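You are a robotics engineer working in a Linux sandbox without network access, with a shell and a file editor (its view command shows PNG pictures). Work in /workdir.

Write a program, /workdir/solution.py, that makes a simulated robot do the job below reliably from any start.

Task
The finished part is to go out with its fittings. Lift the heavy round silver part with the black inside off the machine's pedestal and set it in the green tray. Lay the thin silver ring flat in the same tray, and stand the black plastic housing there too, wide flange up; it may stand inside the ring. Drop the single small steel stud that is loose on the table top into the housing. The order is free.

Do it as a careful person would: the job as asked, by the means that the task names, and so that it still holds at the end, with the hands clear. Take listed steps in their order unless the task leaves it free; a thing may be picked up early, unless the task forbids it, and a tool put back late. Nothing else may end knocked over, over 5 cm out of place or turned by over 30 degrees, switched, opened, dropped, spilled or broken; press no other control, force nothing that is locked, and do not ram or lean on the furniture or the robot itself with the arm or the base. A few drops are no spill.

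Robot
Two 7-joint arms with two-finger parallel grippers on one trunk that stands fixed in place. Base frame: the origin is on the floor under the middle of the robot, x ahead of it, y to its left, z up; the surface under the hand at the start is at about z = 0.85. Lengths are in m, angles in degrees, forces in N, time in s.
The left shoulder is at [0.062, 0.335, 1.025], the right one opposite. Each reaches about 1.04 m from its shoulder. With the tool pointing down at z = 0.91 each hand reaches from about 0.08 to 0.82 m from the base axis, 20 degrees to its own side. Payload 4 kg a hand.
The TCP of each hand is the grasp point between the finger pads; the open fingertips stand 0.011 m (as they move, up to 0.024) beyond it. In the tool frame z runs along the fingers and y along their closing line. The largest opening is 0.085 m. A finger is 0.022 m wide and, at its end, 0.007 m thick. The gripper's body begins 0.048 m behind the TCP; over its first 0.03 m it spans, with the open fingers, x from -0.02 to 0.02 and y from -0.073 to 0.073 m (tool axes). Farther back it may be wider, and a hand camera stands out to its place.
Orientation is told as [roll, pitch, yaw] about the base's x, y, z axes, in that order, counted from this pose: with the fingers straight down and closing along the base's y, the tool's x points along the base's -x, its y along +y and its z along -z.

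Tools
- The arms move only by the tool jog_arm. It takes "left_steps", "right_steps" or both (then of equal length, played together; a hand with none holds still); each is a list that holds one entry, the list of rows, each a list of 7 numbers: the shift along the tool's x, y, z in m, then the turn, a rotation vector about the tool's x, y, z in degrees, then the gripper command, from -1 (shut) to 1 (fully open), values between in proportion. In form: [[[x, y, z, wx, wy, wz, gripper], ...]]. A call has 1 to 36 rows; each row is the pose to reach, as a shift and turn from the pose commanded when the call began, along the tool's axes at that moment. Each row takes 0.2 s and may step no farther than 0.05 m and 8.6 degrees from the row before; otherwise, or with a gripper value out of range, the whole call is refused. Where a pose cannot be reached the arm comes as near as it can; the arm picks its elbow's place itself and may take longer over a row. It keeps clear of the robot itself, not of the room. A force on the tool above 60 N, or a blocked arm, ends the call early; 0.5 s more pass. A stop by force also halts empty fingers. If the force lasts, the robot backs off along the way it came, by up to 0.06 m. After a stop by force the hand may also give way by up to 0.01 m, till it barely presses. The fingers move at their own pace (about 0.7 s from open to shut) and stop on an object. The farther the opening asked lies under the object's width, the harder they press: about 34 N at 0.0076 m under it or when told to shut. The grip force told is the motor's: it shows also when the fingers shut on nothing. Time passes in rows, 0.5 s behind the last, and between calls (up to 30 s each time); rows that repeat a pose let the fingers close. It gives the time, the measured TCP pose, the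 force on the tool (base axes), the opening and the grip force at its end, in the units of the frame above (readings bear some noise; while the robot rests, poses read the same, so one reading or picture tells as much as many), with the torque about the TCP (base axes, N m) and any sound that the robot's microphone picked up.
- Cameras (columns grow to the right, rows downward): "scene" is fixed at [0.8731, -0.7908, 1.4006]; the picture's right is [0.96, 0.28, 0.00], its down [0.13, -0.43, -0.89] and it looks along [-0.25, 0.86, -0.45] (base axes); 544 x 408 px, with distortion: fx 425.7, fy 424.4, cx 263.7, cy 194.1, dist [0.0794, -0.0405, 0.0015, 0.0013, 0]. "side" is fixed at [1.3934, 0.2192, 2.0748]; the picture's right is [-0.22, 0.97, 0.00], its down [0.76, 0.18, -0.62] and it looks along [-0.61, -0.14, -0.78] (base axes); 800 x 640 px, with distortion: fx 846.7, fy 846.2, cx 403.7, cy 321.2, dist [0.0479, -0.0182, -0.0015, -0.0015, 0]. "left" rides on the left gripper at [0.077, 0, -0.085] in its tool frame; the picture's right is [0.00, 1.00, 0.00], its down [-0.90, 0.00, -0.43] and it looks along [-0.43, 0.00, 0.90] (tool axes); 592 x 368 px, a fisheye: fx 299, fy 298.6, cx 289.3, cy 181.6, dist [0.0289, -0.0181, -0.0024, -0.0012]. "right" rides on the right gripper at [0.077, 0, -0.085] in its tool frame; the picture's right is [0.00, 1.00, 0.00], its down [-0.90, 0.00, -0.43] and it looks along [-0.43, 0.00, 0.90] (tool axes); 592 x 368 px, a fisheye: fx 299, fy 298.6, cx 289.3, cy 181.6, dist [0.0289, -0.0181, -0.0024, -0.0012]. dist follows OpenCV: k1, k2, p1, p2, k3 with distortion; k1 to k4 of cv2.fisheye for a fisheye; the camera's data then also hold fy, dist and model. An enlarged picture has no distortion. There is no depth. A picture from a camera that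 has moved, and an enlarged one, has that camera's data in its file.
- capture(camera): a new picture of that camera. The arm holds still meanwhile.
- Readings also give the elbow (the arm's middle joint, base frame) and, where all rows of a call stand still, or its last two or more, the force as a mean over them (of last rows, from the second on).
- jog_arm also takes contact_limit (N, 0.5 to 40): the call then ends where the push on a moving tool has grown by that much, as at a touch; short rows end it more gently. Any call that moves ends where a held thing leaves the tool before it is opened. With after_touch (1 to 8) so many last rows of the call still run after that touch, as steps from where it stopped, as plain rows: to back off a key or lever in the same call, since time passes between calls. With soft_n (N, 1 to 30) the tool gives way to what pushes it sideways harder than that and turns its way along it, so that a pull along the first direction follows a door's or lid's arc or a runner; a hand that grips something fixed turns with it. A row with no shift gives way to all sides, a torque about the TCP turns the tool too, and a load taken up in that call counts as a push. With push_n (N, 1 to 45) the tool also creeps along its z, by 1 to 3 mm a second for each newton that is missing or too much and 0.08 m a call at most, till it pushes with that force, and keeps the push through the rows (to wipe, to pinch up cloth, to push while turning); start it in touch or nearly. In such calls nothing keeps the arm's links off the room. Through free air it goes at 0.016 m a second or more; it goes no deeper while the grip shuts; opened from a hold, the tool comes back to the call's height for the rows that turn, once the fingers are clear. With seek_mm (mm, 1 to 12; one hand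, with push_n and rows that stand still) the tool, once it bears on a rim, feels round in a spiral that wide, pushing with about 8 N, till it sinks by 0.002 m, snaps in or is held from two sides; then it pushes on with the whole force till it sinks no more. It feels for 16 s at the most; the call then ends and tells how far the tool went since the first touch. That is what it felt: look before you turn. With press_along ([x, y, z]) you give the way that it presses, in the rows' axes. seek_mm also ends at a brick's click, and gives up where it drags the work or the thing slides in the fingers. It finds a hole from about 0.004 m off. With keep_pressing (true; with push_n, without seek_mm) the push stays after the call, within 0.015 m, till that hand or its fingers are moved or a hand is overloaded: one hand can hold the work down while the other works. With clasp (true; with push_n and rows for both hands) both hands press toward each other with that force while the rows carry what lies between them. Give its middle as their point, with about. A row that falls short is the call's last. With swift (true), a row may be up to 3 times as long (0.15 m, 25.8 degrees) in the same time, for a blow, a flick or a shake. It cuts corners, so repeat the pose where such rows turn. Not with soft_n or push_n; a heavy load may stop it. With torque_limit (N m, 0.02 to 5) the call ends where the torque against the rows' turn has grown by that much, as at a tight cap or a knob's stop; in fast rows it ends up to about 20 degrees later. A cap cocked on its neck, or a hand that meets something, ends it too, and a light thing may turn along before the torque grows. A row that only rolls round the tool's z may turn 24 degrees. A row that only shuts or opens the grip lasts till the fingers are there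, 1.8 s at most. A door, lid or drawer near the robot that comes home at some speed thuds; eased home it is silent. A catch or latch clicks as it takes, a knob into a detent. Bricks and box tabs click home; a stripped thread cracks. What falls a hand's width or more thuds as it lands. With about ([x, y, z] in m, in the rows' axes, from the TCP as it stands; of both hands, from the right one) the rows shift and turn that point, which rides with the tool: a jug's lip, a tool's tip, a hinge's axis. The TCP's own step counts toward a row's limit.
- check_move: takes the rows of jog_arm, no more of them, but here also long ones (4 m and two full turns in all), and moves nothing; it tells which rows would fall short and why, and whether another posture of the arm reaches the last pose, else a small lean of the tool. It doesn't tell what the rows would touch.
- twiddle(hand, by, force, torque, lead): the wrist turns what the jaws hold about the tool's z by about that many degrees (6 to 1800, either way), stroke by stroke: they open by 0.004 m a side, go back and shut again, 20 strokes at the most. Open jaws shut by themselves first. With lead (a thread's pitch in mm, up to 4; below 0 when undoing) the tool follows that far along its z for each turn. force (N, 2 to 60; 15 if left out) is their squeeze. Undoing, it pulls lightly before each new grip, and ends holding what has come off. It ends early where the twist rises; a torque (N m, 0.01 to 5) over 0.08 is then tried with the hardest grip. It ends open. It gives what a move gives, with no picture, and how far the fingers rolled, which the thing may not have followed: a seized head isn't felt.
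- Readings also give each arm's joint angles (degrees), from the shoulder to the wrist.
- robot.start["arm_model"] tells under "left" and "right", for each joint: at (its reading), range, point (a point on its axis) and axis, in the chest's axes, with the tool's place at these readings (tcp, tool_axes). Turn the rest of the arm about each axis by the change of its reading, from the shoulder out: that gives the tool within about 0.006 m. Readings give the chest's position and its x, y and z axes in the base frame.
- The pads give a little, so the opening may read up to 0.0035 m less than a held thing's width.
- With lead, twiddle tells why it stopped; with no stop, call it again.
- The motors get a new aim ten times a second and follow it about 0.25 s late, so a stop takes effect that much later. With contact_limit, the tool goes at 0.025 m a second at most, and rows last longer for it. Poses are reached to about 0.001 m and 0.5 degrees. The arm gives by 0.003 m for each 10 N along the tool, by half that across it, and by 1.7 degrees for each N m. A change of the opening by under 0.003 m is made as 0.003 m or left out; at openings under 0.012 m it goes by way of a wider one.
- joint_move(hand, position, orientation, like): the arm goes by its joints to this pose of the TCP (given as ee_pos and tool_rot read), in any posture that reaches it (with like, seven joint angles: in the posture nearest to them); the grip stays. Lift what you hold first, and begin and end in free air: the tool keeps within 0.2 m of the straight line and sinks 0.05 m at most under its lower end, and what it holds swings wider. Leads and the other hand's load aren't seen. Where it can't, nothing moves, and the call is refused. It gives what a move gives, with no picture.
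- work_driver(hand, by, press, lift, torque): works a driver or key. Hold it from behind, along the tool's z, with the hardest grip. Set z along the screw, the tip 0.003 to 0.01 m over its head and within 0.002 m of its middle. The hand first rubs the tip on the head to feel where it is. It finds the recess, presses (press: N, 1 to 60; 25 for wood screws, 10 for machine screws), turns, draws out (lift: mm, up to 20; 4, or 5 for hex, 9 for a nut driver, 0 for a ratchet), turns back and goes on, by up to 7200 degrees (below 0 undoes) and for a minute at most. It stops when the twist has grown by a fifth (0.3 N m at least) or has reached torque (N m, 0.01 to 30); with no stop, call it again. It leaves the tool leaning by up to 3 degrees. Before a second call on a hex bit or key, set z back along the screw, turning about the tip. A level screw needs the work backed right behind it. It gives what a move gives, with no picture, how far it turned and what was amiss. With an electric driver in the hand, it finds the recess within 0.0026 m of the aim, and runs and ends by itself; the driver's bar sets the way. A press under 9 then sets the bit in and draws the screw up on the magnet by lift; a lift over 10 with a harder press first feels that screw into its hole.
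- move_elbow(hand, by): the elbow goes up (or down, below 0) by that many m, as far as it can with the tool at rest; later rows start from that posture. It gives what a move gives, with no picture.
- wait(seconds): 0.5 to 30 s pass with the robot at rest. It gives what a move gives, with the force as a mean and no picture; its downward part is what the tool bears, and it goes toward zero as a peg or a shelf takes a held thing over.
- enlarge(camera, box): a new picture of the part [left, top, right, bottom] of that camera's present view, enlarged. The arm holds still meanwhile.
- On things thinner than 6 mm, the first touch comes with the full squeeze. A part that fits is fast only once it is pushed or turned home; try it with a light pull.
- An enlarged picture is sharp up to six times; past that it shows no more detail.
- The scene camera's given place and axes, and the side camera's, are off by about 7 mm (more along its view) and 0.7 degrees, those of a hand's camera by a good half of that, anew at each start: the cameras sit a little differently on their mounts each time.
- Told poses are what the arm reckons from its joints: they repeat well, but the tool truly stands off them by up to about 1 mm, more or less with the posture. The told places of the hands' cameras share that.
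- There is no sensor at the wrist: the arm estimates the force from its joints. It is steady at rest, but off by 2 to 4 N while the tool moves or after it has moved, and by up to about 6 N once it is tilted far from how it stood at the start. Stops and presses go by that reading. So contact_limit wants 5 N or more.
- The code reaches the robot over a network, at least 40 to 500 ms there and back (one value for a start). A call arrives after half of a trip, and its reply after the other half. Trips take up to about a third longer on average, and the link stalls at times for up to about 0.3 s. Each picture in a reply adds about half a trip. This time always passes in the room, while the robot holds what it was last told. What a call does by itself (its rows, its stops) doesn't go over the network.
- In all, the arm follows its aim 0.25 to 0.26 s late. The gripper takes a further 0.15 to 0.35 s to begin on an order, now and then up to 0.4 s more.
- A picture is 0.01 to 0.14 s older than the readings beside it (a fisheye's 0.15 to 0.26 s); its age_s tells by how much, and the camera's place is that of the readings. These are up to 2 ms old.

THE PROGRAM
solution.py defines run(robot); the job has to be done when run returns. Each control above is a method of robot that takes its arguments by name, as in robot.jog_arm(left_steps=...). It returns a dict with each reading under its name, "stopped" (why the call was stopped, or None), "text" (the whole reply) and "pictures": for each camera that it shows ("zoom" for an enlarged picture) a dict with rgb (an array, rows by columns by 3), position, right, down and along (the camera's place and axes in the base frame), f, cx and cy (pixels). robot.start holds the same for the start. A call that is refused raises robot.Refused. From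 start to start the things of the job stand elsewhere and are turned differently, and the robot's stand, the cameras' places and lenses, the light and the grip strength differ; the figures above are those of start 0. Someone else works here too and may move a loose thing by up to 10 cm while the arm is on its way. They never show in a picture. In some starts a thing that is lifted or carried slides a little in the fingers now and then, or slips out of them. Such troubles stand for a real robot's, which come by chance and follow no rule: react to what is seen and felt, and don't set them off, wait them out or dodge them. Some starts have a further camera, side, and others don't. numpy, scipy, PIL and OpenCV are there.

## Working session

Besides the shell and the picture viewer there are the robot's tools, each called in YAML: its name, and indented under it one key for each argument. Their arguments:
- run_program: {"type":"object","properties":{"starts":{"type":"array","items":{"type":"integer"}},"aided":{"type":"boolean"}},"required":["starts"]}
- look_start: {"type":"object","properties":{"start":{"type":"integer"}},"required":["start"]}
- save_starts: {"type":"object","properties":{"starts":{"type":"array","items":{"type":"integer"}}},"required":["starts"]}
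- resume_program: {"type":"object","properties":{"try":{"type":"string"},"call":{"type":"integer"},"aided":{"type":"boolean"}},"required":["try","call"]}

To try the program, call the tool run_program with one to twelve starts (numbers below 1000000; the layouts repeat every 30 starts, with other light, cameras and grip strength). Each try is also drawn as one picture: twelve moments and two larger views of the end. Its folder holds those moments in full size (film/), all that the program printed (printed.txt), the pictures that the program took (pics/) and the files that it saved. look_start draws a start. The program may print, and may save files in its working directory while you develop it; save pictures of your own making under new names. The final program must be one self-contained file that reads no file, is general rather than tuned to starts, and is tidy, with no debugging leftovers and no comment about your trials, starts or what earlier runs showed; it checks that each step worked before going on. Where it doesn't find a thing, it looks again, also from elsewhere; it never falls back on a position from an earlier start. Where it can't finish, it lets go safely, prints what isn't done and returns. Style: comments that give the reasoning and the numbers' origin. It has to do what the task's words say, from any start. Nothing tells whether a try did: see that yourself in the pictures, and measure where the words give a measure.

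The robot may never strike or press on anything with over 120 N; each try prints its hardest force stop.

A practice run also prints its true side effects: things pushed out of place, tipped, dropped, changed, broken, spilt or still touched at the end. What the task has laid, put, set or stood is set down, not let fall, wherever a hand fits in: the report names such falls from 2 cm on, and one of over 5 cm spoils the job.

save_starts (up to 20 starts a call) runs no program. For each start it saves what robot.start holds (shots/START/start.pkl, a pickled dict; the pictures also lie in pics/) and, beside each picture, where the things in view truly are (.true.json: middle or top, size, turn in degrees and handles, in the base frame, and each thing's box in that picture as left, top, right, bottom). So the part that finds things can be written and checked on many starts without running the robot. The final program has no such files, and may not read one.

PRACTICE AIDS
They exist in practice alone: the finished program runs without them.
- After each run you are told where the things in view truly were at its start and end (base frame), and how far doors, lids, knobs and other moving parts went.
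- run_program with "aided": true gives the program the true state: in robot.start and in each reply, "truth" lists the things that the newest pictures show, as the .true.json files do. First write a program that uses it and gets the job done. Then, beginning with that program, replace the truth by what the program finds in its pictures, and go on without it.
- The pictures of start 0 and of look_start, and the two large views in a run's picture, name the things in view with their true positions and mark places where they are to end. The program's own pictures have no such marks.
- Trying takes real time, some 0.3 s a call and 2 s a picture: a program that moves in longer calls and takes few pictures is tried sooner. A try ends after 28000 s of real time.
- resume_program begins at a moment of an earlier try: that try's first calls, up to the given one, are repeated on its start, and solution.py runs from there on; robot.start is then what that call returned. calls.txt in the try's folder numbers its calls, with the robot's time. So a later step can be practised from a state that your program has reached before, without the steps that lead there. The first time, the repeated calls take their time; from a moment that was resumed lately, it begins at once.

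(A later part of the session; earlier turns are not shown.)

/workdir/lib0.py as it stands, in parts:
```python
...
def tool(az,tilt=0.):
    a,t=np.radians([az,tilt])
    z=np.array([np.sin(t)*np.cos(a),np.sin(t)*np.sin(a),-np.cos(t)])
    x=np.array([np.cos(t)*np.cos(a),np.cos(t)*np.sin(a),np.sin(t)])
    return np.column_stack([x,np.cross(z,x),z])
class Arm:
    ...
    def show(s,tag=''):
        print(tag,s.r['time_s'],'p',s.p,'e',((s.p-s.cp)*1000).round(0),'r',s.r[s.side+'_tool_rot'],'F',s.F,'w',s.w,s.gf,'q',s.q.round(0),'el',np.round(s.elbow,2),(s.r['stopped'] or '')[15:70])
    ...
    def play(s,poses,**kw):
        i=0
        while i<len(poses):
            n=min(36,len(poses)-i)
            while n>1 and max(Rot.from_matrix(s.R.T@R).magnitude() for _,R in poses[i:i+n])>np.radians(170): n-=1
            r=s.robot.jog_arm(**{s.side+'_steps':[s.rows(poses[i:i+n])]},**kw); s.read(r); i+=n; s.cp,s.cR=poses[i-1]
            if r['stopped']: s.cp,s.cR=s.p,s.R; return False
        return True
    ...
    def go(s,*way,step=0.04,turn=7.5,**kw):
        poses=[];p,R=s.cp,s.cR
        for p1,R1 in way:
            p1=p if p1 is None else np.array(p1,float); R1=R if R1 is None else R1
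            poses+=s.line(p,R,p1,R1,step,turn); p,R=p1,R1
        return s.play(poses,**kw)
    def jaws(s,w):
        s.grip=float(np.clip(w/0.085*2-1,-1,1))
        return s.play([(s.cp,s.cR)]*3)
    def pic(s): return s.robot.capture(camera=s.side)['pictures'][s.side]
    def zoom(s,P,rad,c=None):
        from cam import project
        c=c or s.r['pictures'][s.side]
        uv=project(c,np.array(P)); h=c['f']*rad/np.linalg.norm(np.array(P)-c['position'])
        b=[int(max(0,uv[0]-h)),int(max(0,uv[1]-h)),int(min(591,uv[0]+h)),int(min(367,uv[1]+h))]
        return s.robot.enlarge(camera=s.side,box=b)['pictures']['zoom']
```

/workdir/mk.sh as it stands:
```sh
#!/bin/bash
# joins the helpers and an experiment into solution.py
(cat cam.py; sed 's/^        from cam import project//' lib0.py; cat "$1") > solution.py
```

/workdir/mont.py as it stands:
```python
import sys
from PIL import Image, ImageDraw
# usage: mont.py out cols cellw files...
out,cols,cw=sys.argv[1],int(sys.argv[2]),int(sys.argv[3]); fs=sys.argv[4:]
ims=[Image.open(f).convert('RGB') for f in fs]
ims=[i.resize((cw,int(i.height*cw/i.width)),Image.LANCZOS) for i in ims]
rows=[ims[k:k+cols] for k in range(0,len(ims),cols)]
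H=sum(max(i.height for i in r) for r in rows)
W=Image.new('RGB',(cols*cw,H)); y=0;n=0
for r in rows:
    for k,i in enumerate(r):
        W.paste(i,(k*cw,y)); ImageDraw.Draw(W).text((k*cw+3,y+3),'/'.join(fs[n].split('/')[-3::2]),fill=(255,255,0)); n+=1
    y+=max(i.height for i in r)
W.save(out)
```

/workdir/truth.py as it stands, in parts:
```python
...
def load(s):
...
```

View /workdir/v/a.png

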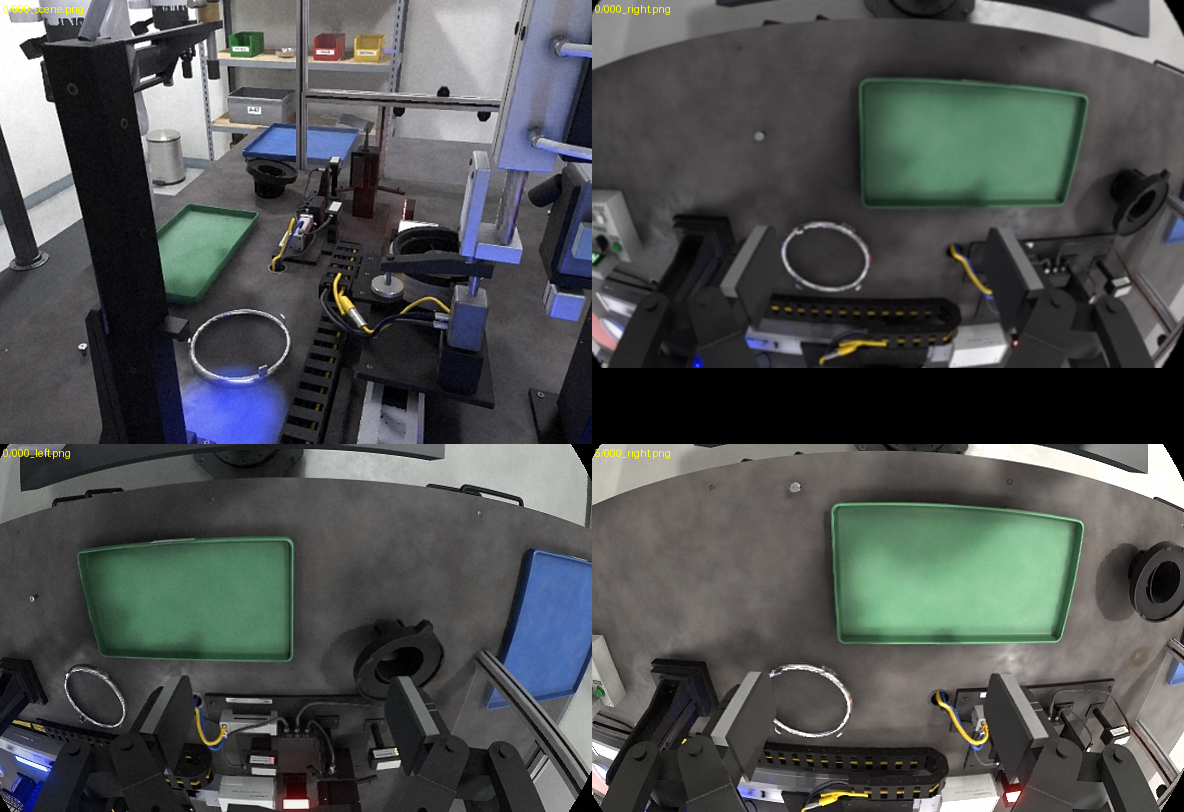

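```bash
cd /workdir && ls runs/003_start0/pics runs/004_start0/pics runs/005_start0/pics | grep -v json | head -80; ls v; cat e1.py e2.py
```

```text
runs/003_start0/pics:
000_left.png
000_right.png
000_scene.png
000_side.png
001_zoom.png

runs/004_start0/pics:
000_left.png
000_right.png
000_scene.png
000_side.png
001_zoom.png
002_zoom.png
003_zoom.png
004_zoom.png
005_zoom.png
006_zoom.png
007_zoom.png
008_zoom.png
009_zoom.png
010_zoom.png
011_zoom.png

runs/005_start0/pics:
000_left.png
000_right.png
000_scene.png
000_side.png
002_left.png
003_zoom.png
006_left.png
007_zoom.png
009_left.png
010_zoom.png
013_left.png
014_zoom.png
020_right.png
021_zoom.png
023_right.png
024_zoom.png
027_right.png
028_zoom.png
030_right.png
031_zoom.png
a.png
m.png
m2.png
m3.png
side0.png
side1.png
side2.png
side3.png
side4.png
def run(robot):
    np.set_printoptions(precision=4,suppress=True)
    R=Arm(robot,'right'); L=Arm(robot,'left')
    H=[0.488,0.345,0.91]
    L.go(([0.44,0.30,1.12],tool(180))); L.show(); print(L.r['text']); print(L.r.keys(), L.r['pictures'].keys())
    L.zoom(H,0.1,L.pic())
    L.go(([0.50,0.40,1.10],tool(270))); L.show(); L.zoom(H,0.1,L.pic())
    L.go(([0.48,0.36,1.10],tool(360))); L.show(); L.zoom(H,0.1,L.pic())
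    L.go(([0.49,0.25,1.08],tool(270,-20))); L.show(); L.zoom(H,0.1,L.pic())
    L.go(([0.35,0.35,1.2],tool(270))); L.show()
    R.go(([0.4,-0.1,1.15],tool(90)),([0.45,-0.1,1.15],tool(0,10))); R.show()
    P=[0.93,-0.135,1.0]
    R.go(([0.70,-0.1,1.12],tool(0,60))); R.show(); R.zoom(P,0.1,R.pic())
    R.go(([0.84,-0.125,1.09],tool(0,55))); R.show(); R.zoom(P,0.1,R.pic())
    R.go(([0.91,-0.135,1.07],tool(0,52))); R.show(); R.zoom(P,0.1,R.pic())
    R.go(([0.86,-0.03,1.08],tool(-10,65))); R.show(); R.zoom(P,0.1,R.pic())
def run(robot):
    np.set_printoptions(precision=4,suppress=True)
    R=Arm(robot,'right')
    C=np.array([0.9307,-0.1355,0])
    R.go(([0.4,-0.1,1.15],tool(90)),([0.45,-0.1,1.15],tool(0,10)),([0.70,-0.1,1.12],tool(0,50)))
    R.jaws(0.072)
    for az,t in ((11,45),(0,48),(-19,55)):
        u=np.array([np.cos(np.radians(az)),np.sin(np.radians(az)),0])
        p=C-0.006*u
        R.go((p+[0,0,1.06],tool(az,t))); R.go((p+[0,0,1.045],tool(az,t))); R.show('above')
        R.go((p+[0,0,0.985],tool(az,t)),step=0.003,contact_limit=8); R.show('touch')
        R.pic(); robot.enlarge(camera='side',box=[127, 400, 327, 575])
        R.go((R.p+[0,0,0.002],None))
        R.jaws(0); R.show('grip')
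        R.go((R.p+[0,0,0.012],None),step=0.003); R.read(robot.wait(seconds=0.6)); R.show('lift'); print([t for t in R.r.get('truth',[]) if t['name']=='round part'])
        r=robot.capture(camera='right'); print([t for t in r.get('truth',[]) if t['name']=='round part'])
        R.go((R.p+[0,0,-0.012],None),step=0.003); R.show('down')
        R.jaws(0.072)
        R.go((p+[0,0,1.06],tool(az,t)))
```

```bash
cd /workdir && python3 mont.py v/a.png 4 400 runs/005_start0/pics/0{03,07,10,14,21,24,28,31}_zoom.png runs/004_start0/pics/00{1,2,3,4,5,6,7,8}_zoom.png
```

```text
(no output)
```

View /workdir/v/a.png

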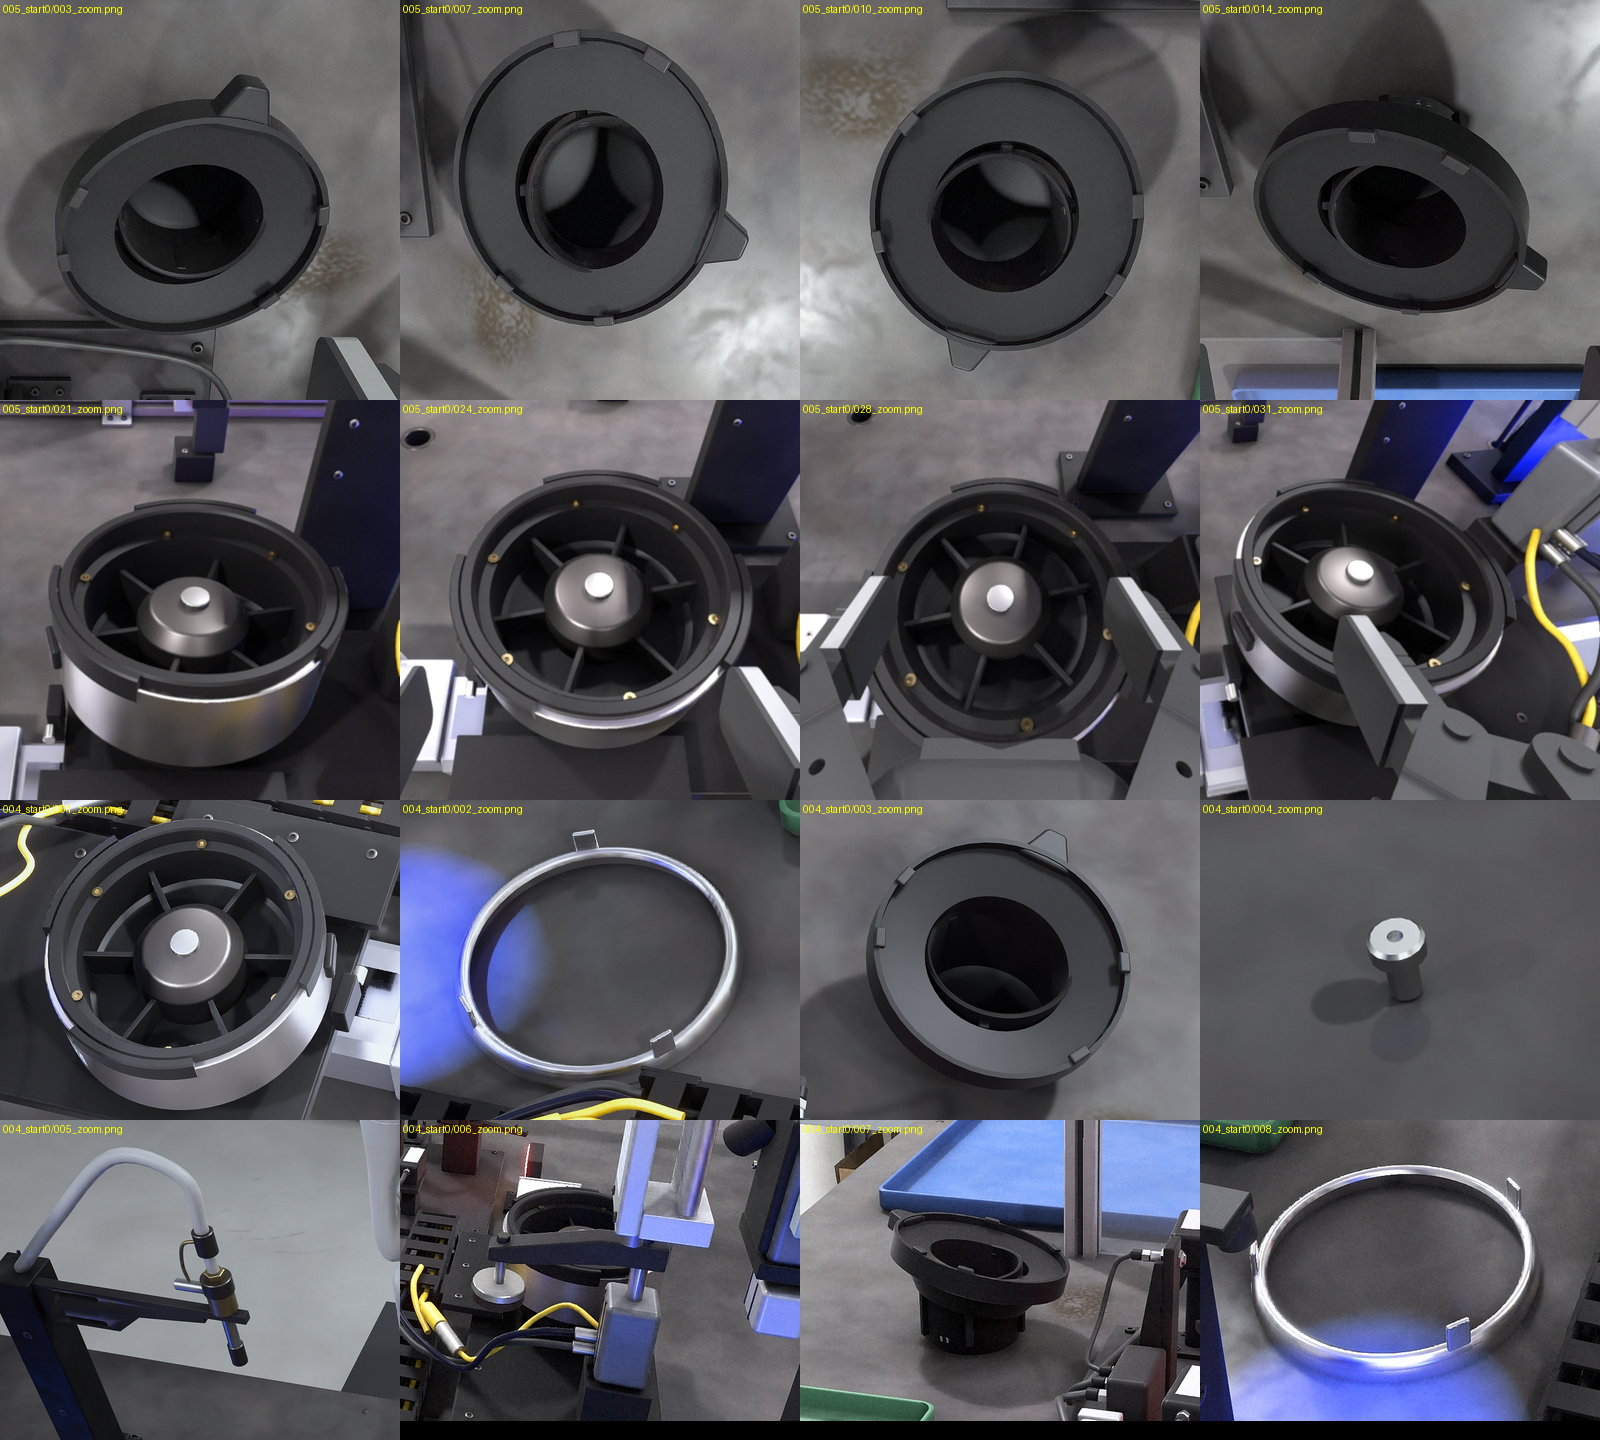

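```bash
cd /workdir && cat > e8.py <<'EOF'
def unit(a): return np.array([np.cos(np.radians(a)),np.sin(np.radians(a)),0])
def ext(w): return 0.011+np.sqrt(0.0569**2-(0.0371-(0.085-w)/2)**2)-0.0431
def thing(robot,name,cam):
    r=robot.capture(camera=cam); t=[t for t in r.get('truth',[]) if t['name']==name and 'centre' in t]; return t[0] if t else None
def brief(t): return t and (t['centre'],t['tilt'],t['yaw'],t['foot_top_z'])
def view(P,az,tilt,d):
    R=tool(az,tilt); al=R@np.array([-0.43,0,0.903]); return (np.array(P)-d*al-R@np.array([0.077,0,-0.085]),R)
def run(robot):
    np.set_printoptions(precision=4,suppress=True,linewidth=200)
    R=Arm(robot,'right'); L=Arm(robot,'left')
    T={t['name']:t for t in robot.start['truth'] if 'centre' in t}
    tray=np.array(T['outfeed tray']['centre']); tray[2]=0.874
    L.go(([0.33,0.40,1.2],None))
    for az in (180,90,0):
        R.go(view(tray,az,15,0.36)); R.show('cal'); R.pic()
    R.go(([0.42,-0.15,1.1],tool(90)))
    for a in (180+50,180,180-35):
        t=thing(robot,'bezel ring','right'); print(brief(t)); C=np.array(t['centre']); C[2]=0
        if a==180: a=t['yaw']
        p=C+0.079*unit(a); Rm=tool(a-90)
        R.jaws(0.04)
        R.go(([min(p[0],0.5),p[1],0.92],Rm),(p+[0,0,0.92],Rm)); R.pic()
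        R.go((p+[0,0,0.885],Rm)); R.go((p+[0,0,0.865],Rm),step=0.003,contact_limit=6); R.show('touch')
        R.go((p+[0,0,0.85+0.0245+0.0015],Rm))
        R.jaws(0); R.show('grip'); print(brief(thing(robot,'bezel ring','right'))); p0=R.cp
        R.go((p0+[0,0,0.03],None),step=0.008); R.show('lift'); print(brief(thing(robot,'bezel ring','right')))
        R.play([(R.cp+[-0.02*(k%4<2),0,0.01*(k%2==0)],R.cR) for k in range(8)]); print(brief(thing(robot,'bezel ring','right')))
        R.go((p0+[-0.015,0.03,0.001],None),step=0.008); R.jaws(0.03); R.go((R.cp+[0,0,0.045],None))
        R.go(([0.48,R.cp[1],0.93],None),([0.45,-0.15,1.1],tool(90)))
    R.jaws(0.085); R.go(([0.36,-0.33,1.1],tool(180)))
    t=thing(robot,'spare stud','right'); S=np.array(t['centre']); S[2]=0; print(brief(t))
    R.jaws(0.035); R.go((S+[0,0,0.92],None)); R.pic(); R.go((S+[0,0,0.878],None),step=0.008); R.jaws(0); R.show('grip'); R.go((S+[0,0,0.92],None),step=0.01); R.show('lift'); R.zoom(R.p+[0,0,-0.015],0.035,R.pic())
    print(brief(thing(robot,'spare stud','right')))
    t=T['plastic housing']; H=np.array(t['centre']); print(brief(t))
    for az in (180,270,360):
        L.go(view(H+[0,0,0.02],az,20,0.28)); L.show('v'); L.zoom(H+[0,0,0.02],0.11,L.pic())
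    for side in (90,-90):
        t=thing(robot,'plastic housing','left'); H=np.array(t['centre']); H[2]=0; H=H+0.008*unit(t['yaw'])
        a=t['yaw']+42+side; az=(a+90-180)%180+180
        p=H+0.054*unit(a); Rm=tool(az); L.jaws(0.06)
        L.go((p+[0,0,1.02],Rm)); L.pic(); L.go((p+[0,0,0.97],Rm)); L.go((p+[0,0,0.915],Rm),step=0.004,contact_limit=6); L.show('down')
        L.jaws(0); L.show('grip'); print(brief(thing(robot,'plastic housing','left'))); p0=L.cp
        L.go((p0+[0,0,0.03],None),step=0.008); L.show('lift'); print(brief(thing(robot,'plastic housing','left')))
        L.play([(L.cp+[-0.02*(k%4<2),0,0.01*(k%2==0)],L.cR) for k in range(8)]); print(brief(thing(robot,'plastic housing','left')))
        L.go((p0+[0,0,0.001],None),step=0.008); L.jaws(0.06); L.go((L.cp+[0,0,0.12],None))
EOF
./mk.sh e8.py
```

```text
(no output)
```

run_program:
  starts: [0]
  aided: true

```text
start 0: the program ran to its end; ended at 139 s after 110 calls; force stops 0; side effects: spare stud is still touched; picture: runs/013_start0/film.png
truly, at the start (base frame, m): round part middle [0.93, -0.135, 0.992], turned -90.0 degrees; outfeed tray top [0.415, 0.0, 0.854], turned -90.0 degrees; bezel ring middle [0.635, -0.253, 0.865], turned 176.0 degrees; plastic housing middle [0.488, 0.345, 0.9], turned -15.0 degrees; spare stud middle [0.395, -0.335, 0.86], turned -17.0 degrees; outfeed tray middle [0.415, 0.0, 0.862], turned -90.0 degrees
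truly, at the end (base frame, m): round part middle [0.93, -0.135, 0.992], turned -90.0 degrees; outfeed tray top [0.406, 0.004, 0.854], turned -92.0 degrees; bezel ring middle [0.61, -0.213, 0.865], turned 175.0 degrees; plastic housing middle [0.499, 0.347, 0.9], turned -21.0 degrees; spare stud middle [0.395, -0.335, 0.902], turned -17.0 degrees; outfeed tray middle [0.406, 0.004, 0.862], turned -92.0 degrees; last chain link middle [0.774, -0.245, 0.861], turned to -0.0 degrees (shut -4.0, open 46.0); twelfth chain link middle [0.774, -0.215, 0.861], turned to -0.0 degrees (shut -4.0, open 46.0); eleventh chain link middle [0.774, -0.185, 0.861], turned to -0.0 degrees (shut -4.0, open 46.0); fourth chain link middle [0.774, 0.001, 0.897], turned to 45.6 degrees (shut -4.0, open 46.0); third chain link middle [0.774, -0.009, 0.923], turned to 44.4 degrees (shut -4.0, open 46.0); tenth chain link middle [0.774, -0.155, 0.861], turned to 0.0 degrees (shut -4.0, open 46.0); fifth chain link middle [0.774, -0.009, 0.872], turned to 45.6 degrees (shut -4.0, open 46.0); second chain link middle [0.774, -0.035, 0.933], turned to -1.7 degrees (shut -4.0, open 46.0); ninth chain link middle [0.774, -0.125, 0.861], turned to 0.0 degrees (shut -4.0, open 46.0)
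truly, parts that move: second chain link turns from -4 (shut) to 46 (open) degrees: -1.7 at the start, -1.7 to -1.7 on the way, -1.7 at the end; first chain link turns from -4 (shut) to 46 (open) degrees: 1.5 at the start, 1.5 to 1.5 on the way, 1.5 at the end; third chain link turns from -4 (shut) to 46 (open) degrees: 44.4 at the start, 44.4 to 44.4 on the way, 44.4 at the end; fourth chain link turns from -4 (shut) to 46 (open) degrees: 45.6 at the start, 45.6 to 45.6 on the way, 45.6 at the end; fifth chain link turns from -4 (shut) to 46 (open) degrees: 45.6 at the start, 45.6 to 45.6 on the way, 45.6 at the end; sixth chain link turns from -4 (shut) to 46 (open) degrees: 44.5 at the start, 44.5 to 44.5 on the way, 44.5 at the end; seventh chain link turns from -4 (shut) to 46 (open) degrees: -0 at the start, -0 to -0 on the way, -0 at the end; eighth chain link turns from -4 (shut) to 46 (open) degrees: 0 at the start, 0 to 0 on the way, 0 at the end
.1, -125.3] F [0.3 1.8 1. ] w 0.0 27.3 q [ 33.  36.  24.  85. -16.  62.  49.] el [ 0.27 -0.2   1.36] 4 (right hand): the held thing left the tool; the comma
([0.609, -0.212, 0.865], 0, 175.0, [0.85, 0.88])
([0.609, -0.212, 0.865], 0, 175.0, [0.85, 0.88])
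([0.395, -0.335, 0.86], 0, -17.0, [0.85, 0.869])
grip 90.1 p [ 0.3949 -0.335   0.8776] e [-0.  0. -0.] r [0.0, 0.1, 0.0] F [-1.8  1.  -1.3] w 0.0137 34.0 q [-51.  43. -78. 120.  50.  61. 128.] el [ 0.23 -0.56  1.34] 
lift 91.7 p [ 0.3952 -0.3353  0.9202] e [ 0. -0.  0.] r [0.0, 0.0, 0.0] F [-0.1  0.3  0.4] w 0.0137 34.1 q [-55.  40. -84. 116.  44.  67. 132.] el [ 0.2  -0.55  1.35] 
([0.395, -0.335, 0.902], 0, -17.0, [0.892, 0.912])
([0.488, 0.345, 0.9], 0, -15.0, [0.85, 0.95])
v 94.2 p [0.5044 0.344  1.0923] e [-0. -1. -0.] r [0.1, 20.1, 0.2] F [-1.1  1.6  0. ] w 0.0852 0.1 q [152. -44. 116.  55.  32. 118. 157.] el [0.32 0.46 1.33] 
v 97.3 p [0.488  0.3622 1.0922] e [ 0.  1. -0.] r [0.2, 20.3, 90.4] F [ 1.1  0.9 -1.2] w 0.0852 0.1 q [127. -25. 129.  79.  -1.  86.  94.] el [0.18 0.46 1.41] 
v 100.5 p [0.4713 0.3461 1.0927] e [-0.  1.  0.] r [0.3, 20.1, -179.7] F [ 1.3 -1.9 -1.9] w 0.0852 0.0 q [127.   2. 137. 103.  -6.  59.  11.] el [0.06 0.3  1.44] 
down 111.7 p [0.4712 0.3909 0.915 ] e [-0. -0.  0.] r [0.1, 0.0, 27.1] F [ 0.1 -0.7  1. ] w 0.0604 0.0 q [132. -32. 126. 105.  30.  59. 134.] el [0.22 0.48 1.39] 
grip 113.5 p [0.4708 0.3898 0.9169] e [-0. -1.  2.] r [-0.7, 0.1, 26.8] F [-1.  -0.4  5. ] w 0.0331 34.2 q [131. -32. 125. 105.  29.  59. 136.] el [0.21 0.48 1.39] 
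([0.488, 0.345, 0.901], 1, -14.0, [0.849, 0.953])
lift 115.0 p [0.471  0.3911 0.9453] e [-0.  0.  0.] r [0.2, 0.0, 27.1] F [ 0.6  0.6 -1.5] w 0.0316 33.7 q [131. -29. 124. 102.  27.  63. 137.] el [0.2  0.47 1.4 ] 
([0.49, 0.347, 0.925], 5, -12.0, [0.866, 0.984])
([0.489, 0.346, 0.925], 5, -12.0, [0.866, 0.983])
down 129.1 p [0.5219 0.298  0.9146] e [-0.  0. -0.] r [0.1, 0.0, 27.1] F [-0.8 -0.3  0.2] w 0.0604 0.1 q [149. -37. 128.  96.  32.  63. 123.] el [0.28 0.44 1.36] 
grip 130.9 p [0.5217 0.2975 0.9176] e [-1. -0.  3.] r [0.7, 0.1, 27.3] F [-1.1 -1.3  4. ] w 0.0391 33.6 q [150. -37. 128.  95.  32.  64. 122.] el [0.28 0.44 1.36] 
([0.498, 0.348, 0.9], 1, -21.0, [0.849, 0.952])
lift 132.3 p [0.5213 0.2975 0.9453] e [-1. -0.  0.] r [-0.1, 0.1, 27.1] F [ 1.2 -0.2 -2.4] w 0.0391 33.1 q [148. -35. 126.  93.  30.  67. 124.] el [0.27 0.44 1.37] 
([0.498, 0.348, 0.927], 2, -21.0, [0.872, 0.981])
([0.498, 0.348, 0.927], 2, -21.0, [0.872, 0.981])
```

```bash
cd /workdir && head -32 runs/013_start0/printed.txt; ls runs/013_start0/pics | grep png | tr '\n' ' '; ls runs/013_start0/pics | grep true | head -3
```

```text
cal 4.4 p [0.4018 0.0004 1.1252] e [-0.  0. -1.] r [-0.2, 14.9, -0.1] F [-1.2 -1.  -0.3] w 0.0852 0.0 q [ 36.  32.  -4.  50.  -8. 110. 138.] el [ 0.24 -0.2   1.38] 
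cal 7.4 p [0.415 0.013 1.126] e [ 0. -0. -0.] r [-0.1, 15.0, -90.4] F [-1.5  0.8  0.7] w 0.0852 0.1 q [ 45.  18.  12.  73. -16.  82.  58.] el [ 0.16 -0.24  1.43] 
cal 10.5 p [0.4275 0.     1.1261] e [-1.  0.  0.] r [-0.2, 15.0, 179.9] F [-1.1 -0.4  0.9] w 0.0852 0.0 q [ 68.  18.  29.  74.   1.  79. -42.] el [ 0.11 -0.21  1.43] 
([0.635, -0.253, 0.865], 0, 176.0, [0.85, 0.88])
touch 21.4 p [ 0.5845 -0.3135  0.873 ] e [0. 0. 0.] r [-0.2, -0.1, -40.1] F [-0.8  1.   1.6] w 0.0404 0.1 q [ 10.  39.  14.  85. -10.  58. 146.] el [ 0.32 -0.29  1.35] 7 (right hand): the force on the tool changed by as muc
grip 24.3 p [ 0.583  -0.314   0.8773] e [-1. -0.  1.] r [-0.6, 0.3, -40.1] F [-2.7 -0.4  2.1] w 0.0084 33.9 q [ 10.  39.  15.  84. -10.  59. 146.] el [ 0.32 -0.29  1.35] 
([0.631, -0.253, 0.872], 4, 178.0, [0.847, 0.896])
lift 25.9 p [ 0.5833 -0.3142  0.9059] e [-1. -1. -0.] r [0.1, 0.2, -40.1] F [-1.   0.5 -5.4] w 0.0072 33.7 q [ 10.  36.  14.  83. -10.  62. 146.] el [ 0.31 -0.29  1.36] 
([0.63, -0.254, 0.91], 12, 178.0, [0.871, 0.948])
([0.631, -0.254, 0.909], 12, 178.0, [0.871, 0.948])
([0.618, -0.221, 0.865], 0, 178.0, [0.85, 0.88])
touch 41.5 p [ 0.5377 -0.2182  0.8733] e [0. 0. 0.] r [-0.2, 0.2, -91.7] F [-0.5 -0.8  0.7] w 0.0396 0.2 q [ 26.  35.  20.  93. -14.  55.  88.] el [ 0.28 -0.23  1.37] 7 (right hand): the force on the tool changed by as muc
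grip 44.2 p [ 0.539  -0.2184  0.8764] e [-0. -0.  0.] r [-0.3, 0.0, -92.1] F [-1.1  0.   1.4] w 0.0103 33.6 q [ 26.  35.  20.  92. -14.  56.  87.] el [ 0.28 -0.23  1.37] 
([0.618, -0.222, 0.869], 3, 178.0, [0.85, 0.888])
lift 45.9 p [ 0.5399 -0.2184  0.9057] e [0. 0. 0.] r [0.3, 0.0, -92.1] F [-0.3  0.  -1.1] w 0.0 26.6 q [ 26.  33.  21.  90. -13.  59.  86.] el [ 0.27 -0.23  1.38] 4 (right hand): the held thing left the tool; the comma
([0.615, -0.222, 0.865], 0, 178.0, [0.85, 0.88])
([0.615, -0.222, 0.865], 0, 178.0, [0.85, 0.88])
([0.611, -0.21, 0.865], 0, 176.0, [0.85, 0.88])
touch 62.1 p [ 0.5464 -0.165   0.8732] e [0. 0. 0.] r [0.1, -0.1, -124.7] F [-1.1 -0.8  0.4] w 0.04 0.6 q [ 33.  38.  24.  88. -17.  58.  51.] el [ 0.28 -0.19  1.35] 7 (right hand): the force on the tool changed by as muc
grip 64.7 p [ 0.5456 -0.1641  0.8766] e [-1.  1.  1.] r [-1.0, 0.3, -125.2] F [-2.6 -0.8  1.6] w 0.0065 33.8 q [ 32.  38.  24.  87. -18.  59.  51.] el [ 0.28 -0.19  1.35] 
([0.607, -0.21, 0.88], 10, 175.0, [0.844, 0.915])
lift 66.2 p [ 0.5465 -0.1642  0.9061] e [0. 0. 0.] r [-0.2, 0.1, -125.3] F [0.3 1.8 1. ] w 0.0 27.3 q [ 33.  36.  24.  85. -16.  62.  49.] el [ 0.27 -0.2   1.36] 4 (right hand): the held thing left the tool; the comma
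([0.609, -0.212, 0.865], 0, 175.0, [0.85, 0.88])
([0.609, -0.212, 0.865], 0, 175.0, [0.85, 0.88])
([0.395, -0.335, 0.86], 0, -17.0, [0.85, 0.869])
grip 90.1 p [ 0.3949 -0.335   0.8776] e [-0.  0. -0.] r [0.0, 0.1, 0.0] F [-1.8  1.  -1.3] w 0.0137 34.0 q [-51.  43. -78. 120.  50.  61. 128.] el [ 0.23 -0.56  1.34] 
lift 91.7 p [ 0.3952 -0.3353  0.9202] e [ 0. -0.  0.] r [0.0, 0.0, 0.0] F [-0.1  0.3  0.4] w 0.0137 34.1 q [-55.  40. -84. 116.  44.  67. 132.] el [ 0.2  -0.55  1.35] 
([0.395, -0.335, 0.902], 0, -17.0, [0.892, 0.912])
([0.488, 0.345, 0.9], 0, -15.0, [0.85, 0.95])
v 94.2 p [0.5044 0.344  1.0923] e [-0. -1. -0.] r [0.1, 20.1, 0.2] F [-1.1  1.6  0. ] w 0.0852 0.1 q [152. -44. 116.  55.  32. 118. 157.] el [0.32 0.46 1.33] 
v 97.3 p [0.488  0.3622 1.0922] e [ 0.  1. -0.] r [0.2, 20.3, 90.4] F [ 1.1  0.9 -1.2] w 0.0852 0.1 q [127. -25. 129.  79.  -1.  86.  94.] el [0.18 0.46 1.41] 
v 100.5 p [0.4713 0.3461 1.0927] e [-0.  1.  0.] r [0.3, 20.1, -179.7] F [ 1.3 -1.9 -1.9] w 0.0852 0.0 q [127.   2. 137. 103.  -6.  59.  11.] el [0.06 0.3  1.44] 
000_left.png 000_right.png 000_scene.png 000_side.png 003_right.png 006_right.png 008_right.png 011_right.png 014_right.png 020_right.png 023_right.png 025_right.png 031_right.png 035_right.png 041_right.png 043_right.png 046_right.png 052_right.png 056_right.png 062_right.png 064_right.png 066_right.png 076_right.png 079_right.png 084_right.png 085_zoom.png 086_right.png 089_left.png 090_zoom.png 092_left.png 093_zoom.png 096_left.png 097_zoom.png 098_left.png 102_left.png 107_left.png 109_left.png 111_left.png 116_left.png 119_left.png 124_left.png 126_left.png 128_left.png 
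```

View /workdir/runs/013_start0/film.png

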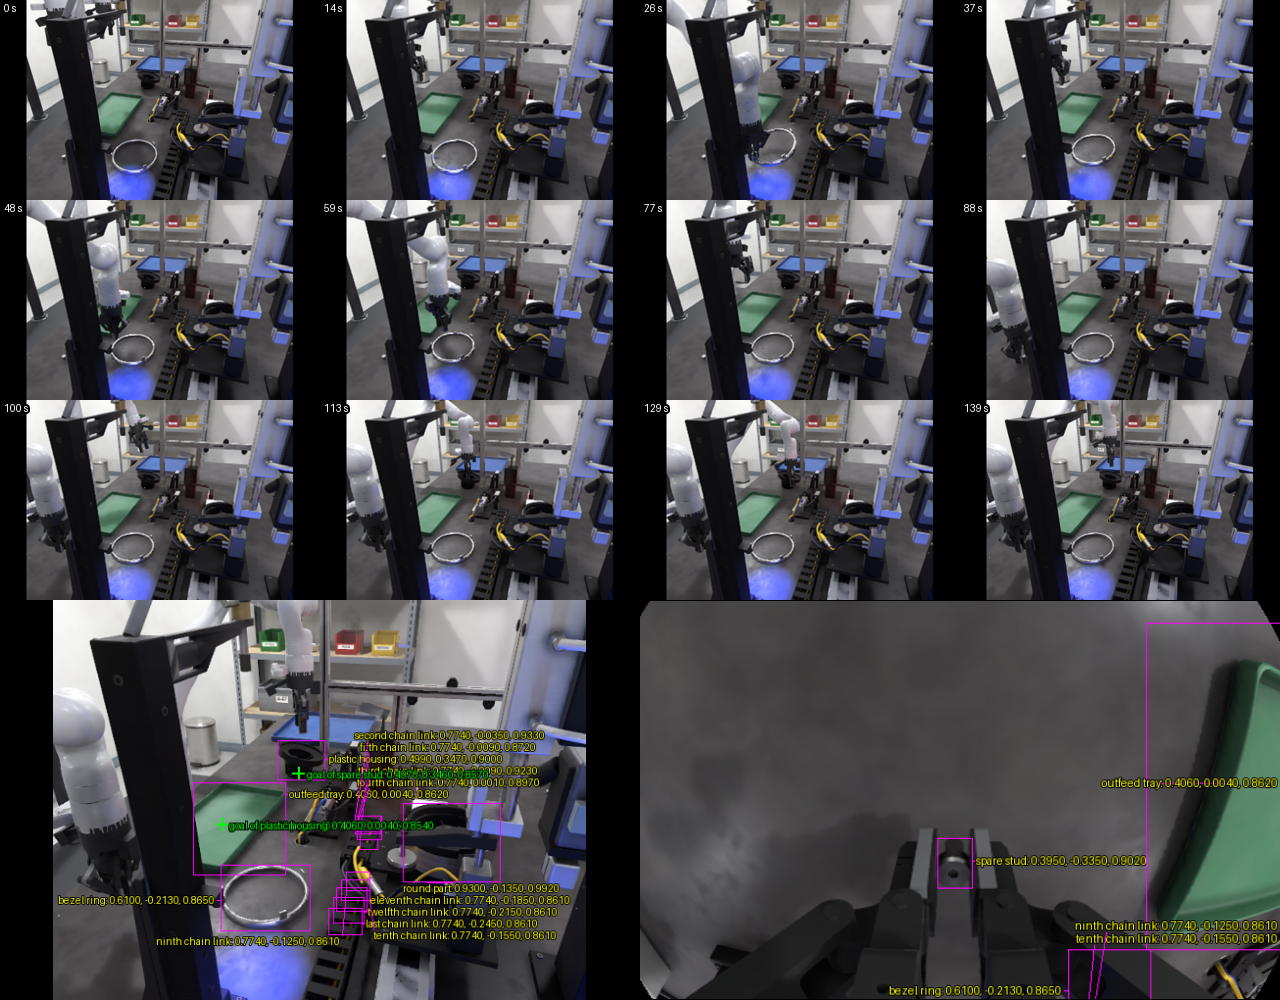

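```bash
cd /workdir && python3 mont.py v/a.png 3 592 runs/013_start0/pics/{003,006,008,014,020,023,035,041,056,062}_right.png runs/013_start0/pics/{107,109}_left.png
```

```text
(no output)
```

View /workdir/v/a.png

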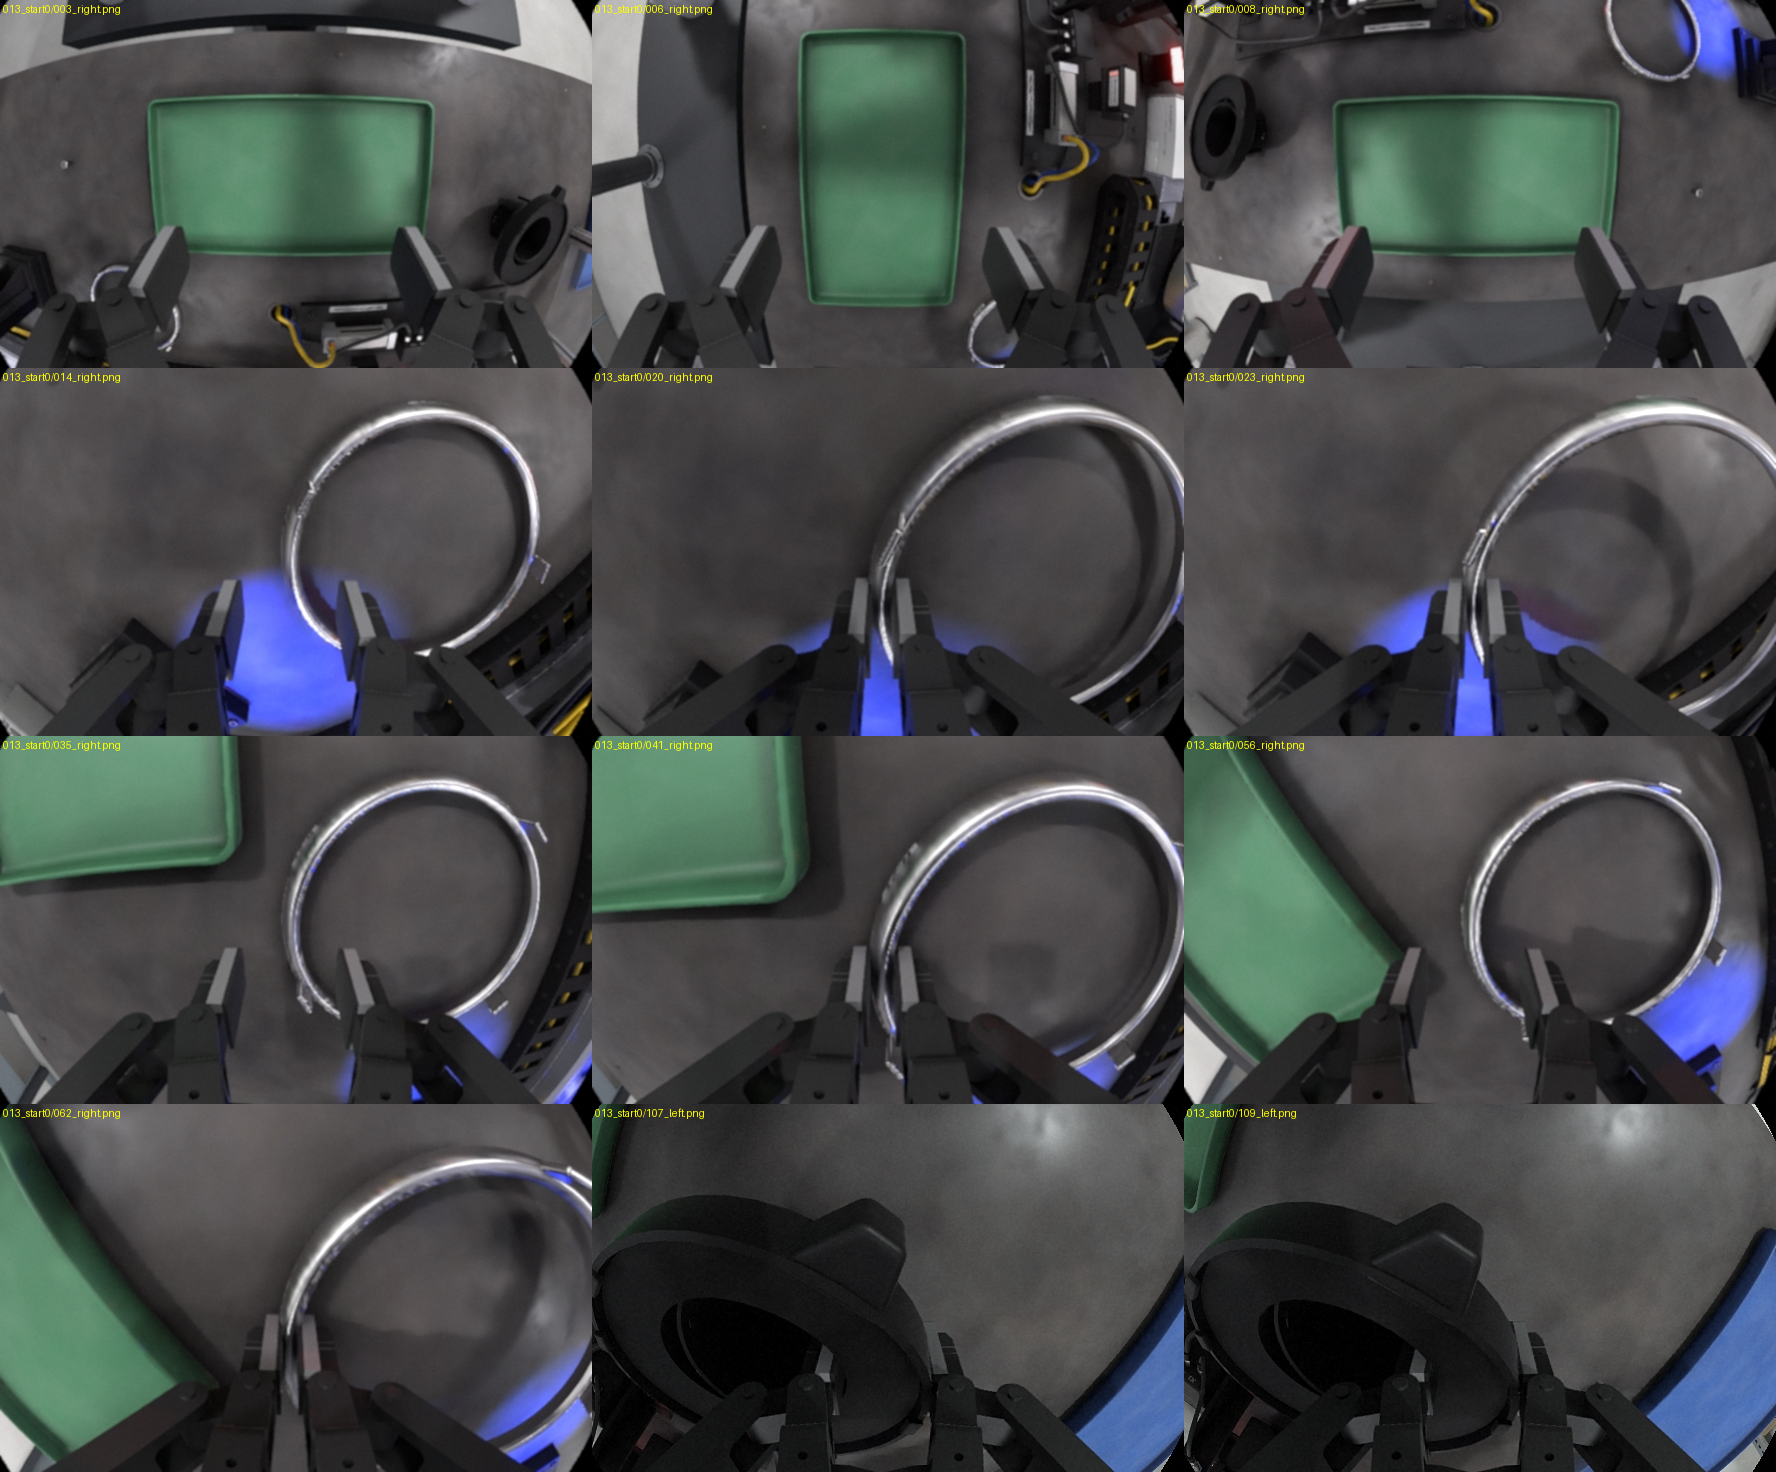

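```bash
cd /workdir && cat runs/013_start0/pics/003_right.json; echo; cat runs/013_start0/pics/085_zoom.json; echo; head -12 runs/013_start0/calls.txt; python3 - <<'EOF'
import pickle
d=pickle.load(open('/workdir/shots/0/start.pkl','rb'))
print(d.keys()); p=d['pictures']['right']; print({k:(v if k!='rgb' else v.shape) for k,v in p.items()})
EOF
```

```text
{"position": [0.3496, 0.0016, 1.2275], "right": [0.002, 1.0, -0.0033], "down": [0.9829, -0.0013, 0.1838], "along": [0.1838, -0.0037, -0.9829], "f": 299.0, "cx": 289.3, "cy": 181.6, "fy": 298.6, "dist": [0.0289, -0.0181, -0.0024, -0.0012], "model": "fisheye", "age_s": 0.22}
{"position": [0.3186, -0.3348, 1.0056], "right": [0.0014, 1.0, 0.0005], "down": [0.9026, -0.0015, 0.4305], "along": [0.4305, -0.0001, -0.9026], "f": 962.3, "cx": 300.7, "cy": 73.3, "age_s": 0.199}
1 2.7 s jog_arm
2 4.4 s jog_arm
3 4.4 s capture
4 7.4 s jog_arm
5 7.5 s capture
6 10.5 s jog_arm
7 10.6 s capture
8 13.8 s jog_arm
9 13.8 s capture
10 16.0 s jog_arm
11 18.6 s jog_arm
12 18.7 s capture
dict_keys(['stopped', 'text', 'time_s', 'left_ee_pos', 'left_tool_rot', 'left_force', 'left_ft_torque', 'left_grip_width', 'left_grip_force', 'left_joint angles', 'left_elbow', 'right_ee_pos', 'right_tool_rot', 'right_force', 'right_ft_torque', 'right_grip_width', 'right_grip_force', 'right_joint angles', 'right_elbow', 'chest position', 'chest axes', 'pictures', 'arm_model'])
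{'position': array([ 0.2686, -0.1472,  1.2846]), 'right': array([1.2e-03, 1.0e+00, 8.0e-04]), 'down': array([ 0.9017, -0.0014,  0.4324]), 'along': array([ 4.324e-01,  3.000e-04, -9.017e-01]), 'f': 299.0, 'cx': 289.3, 'cy': 181.6, 'fy': 298.6, 'dist': array([ 0.0289, -0.0181, -0.0024, -0.0012]), 'model': 'fisheye', 'age_s': 0.197, 'rgb': (368, 592, 3)}
```

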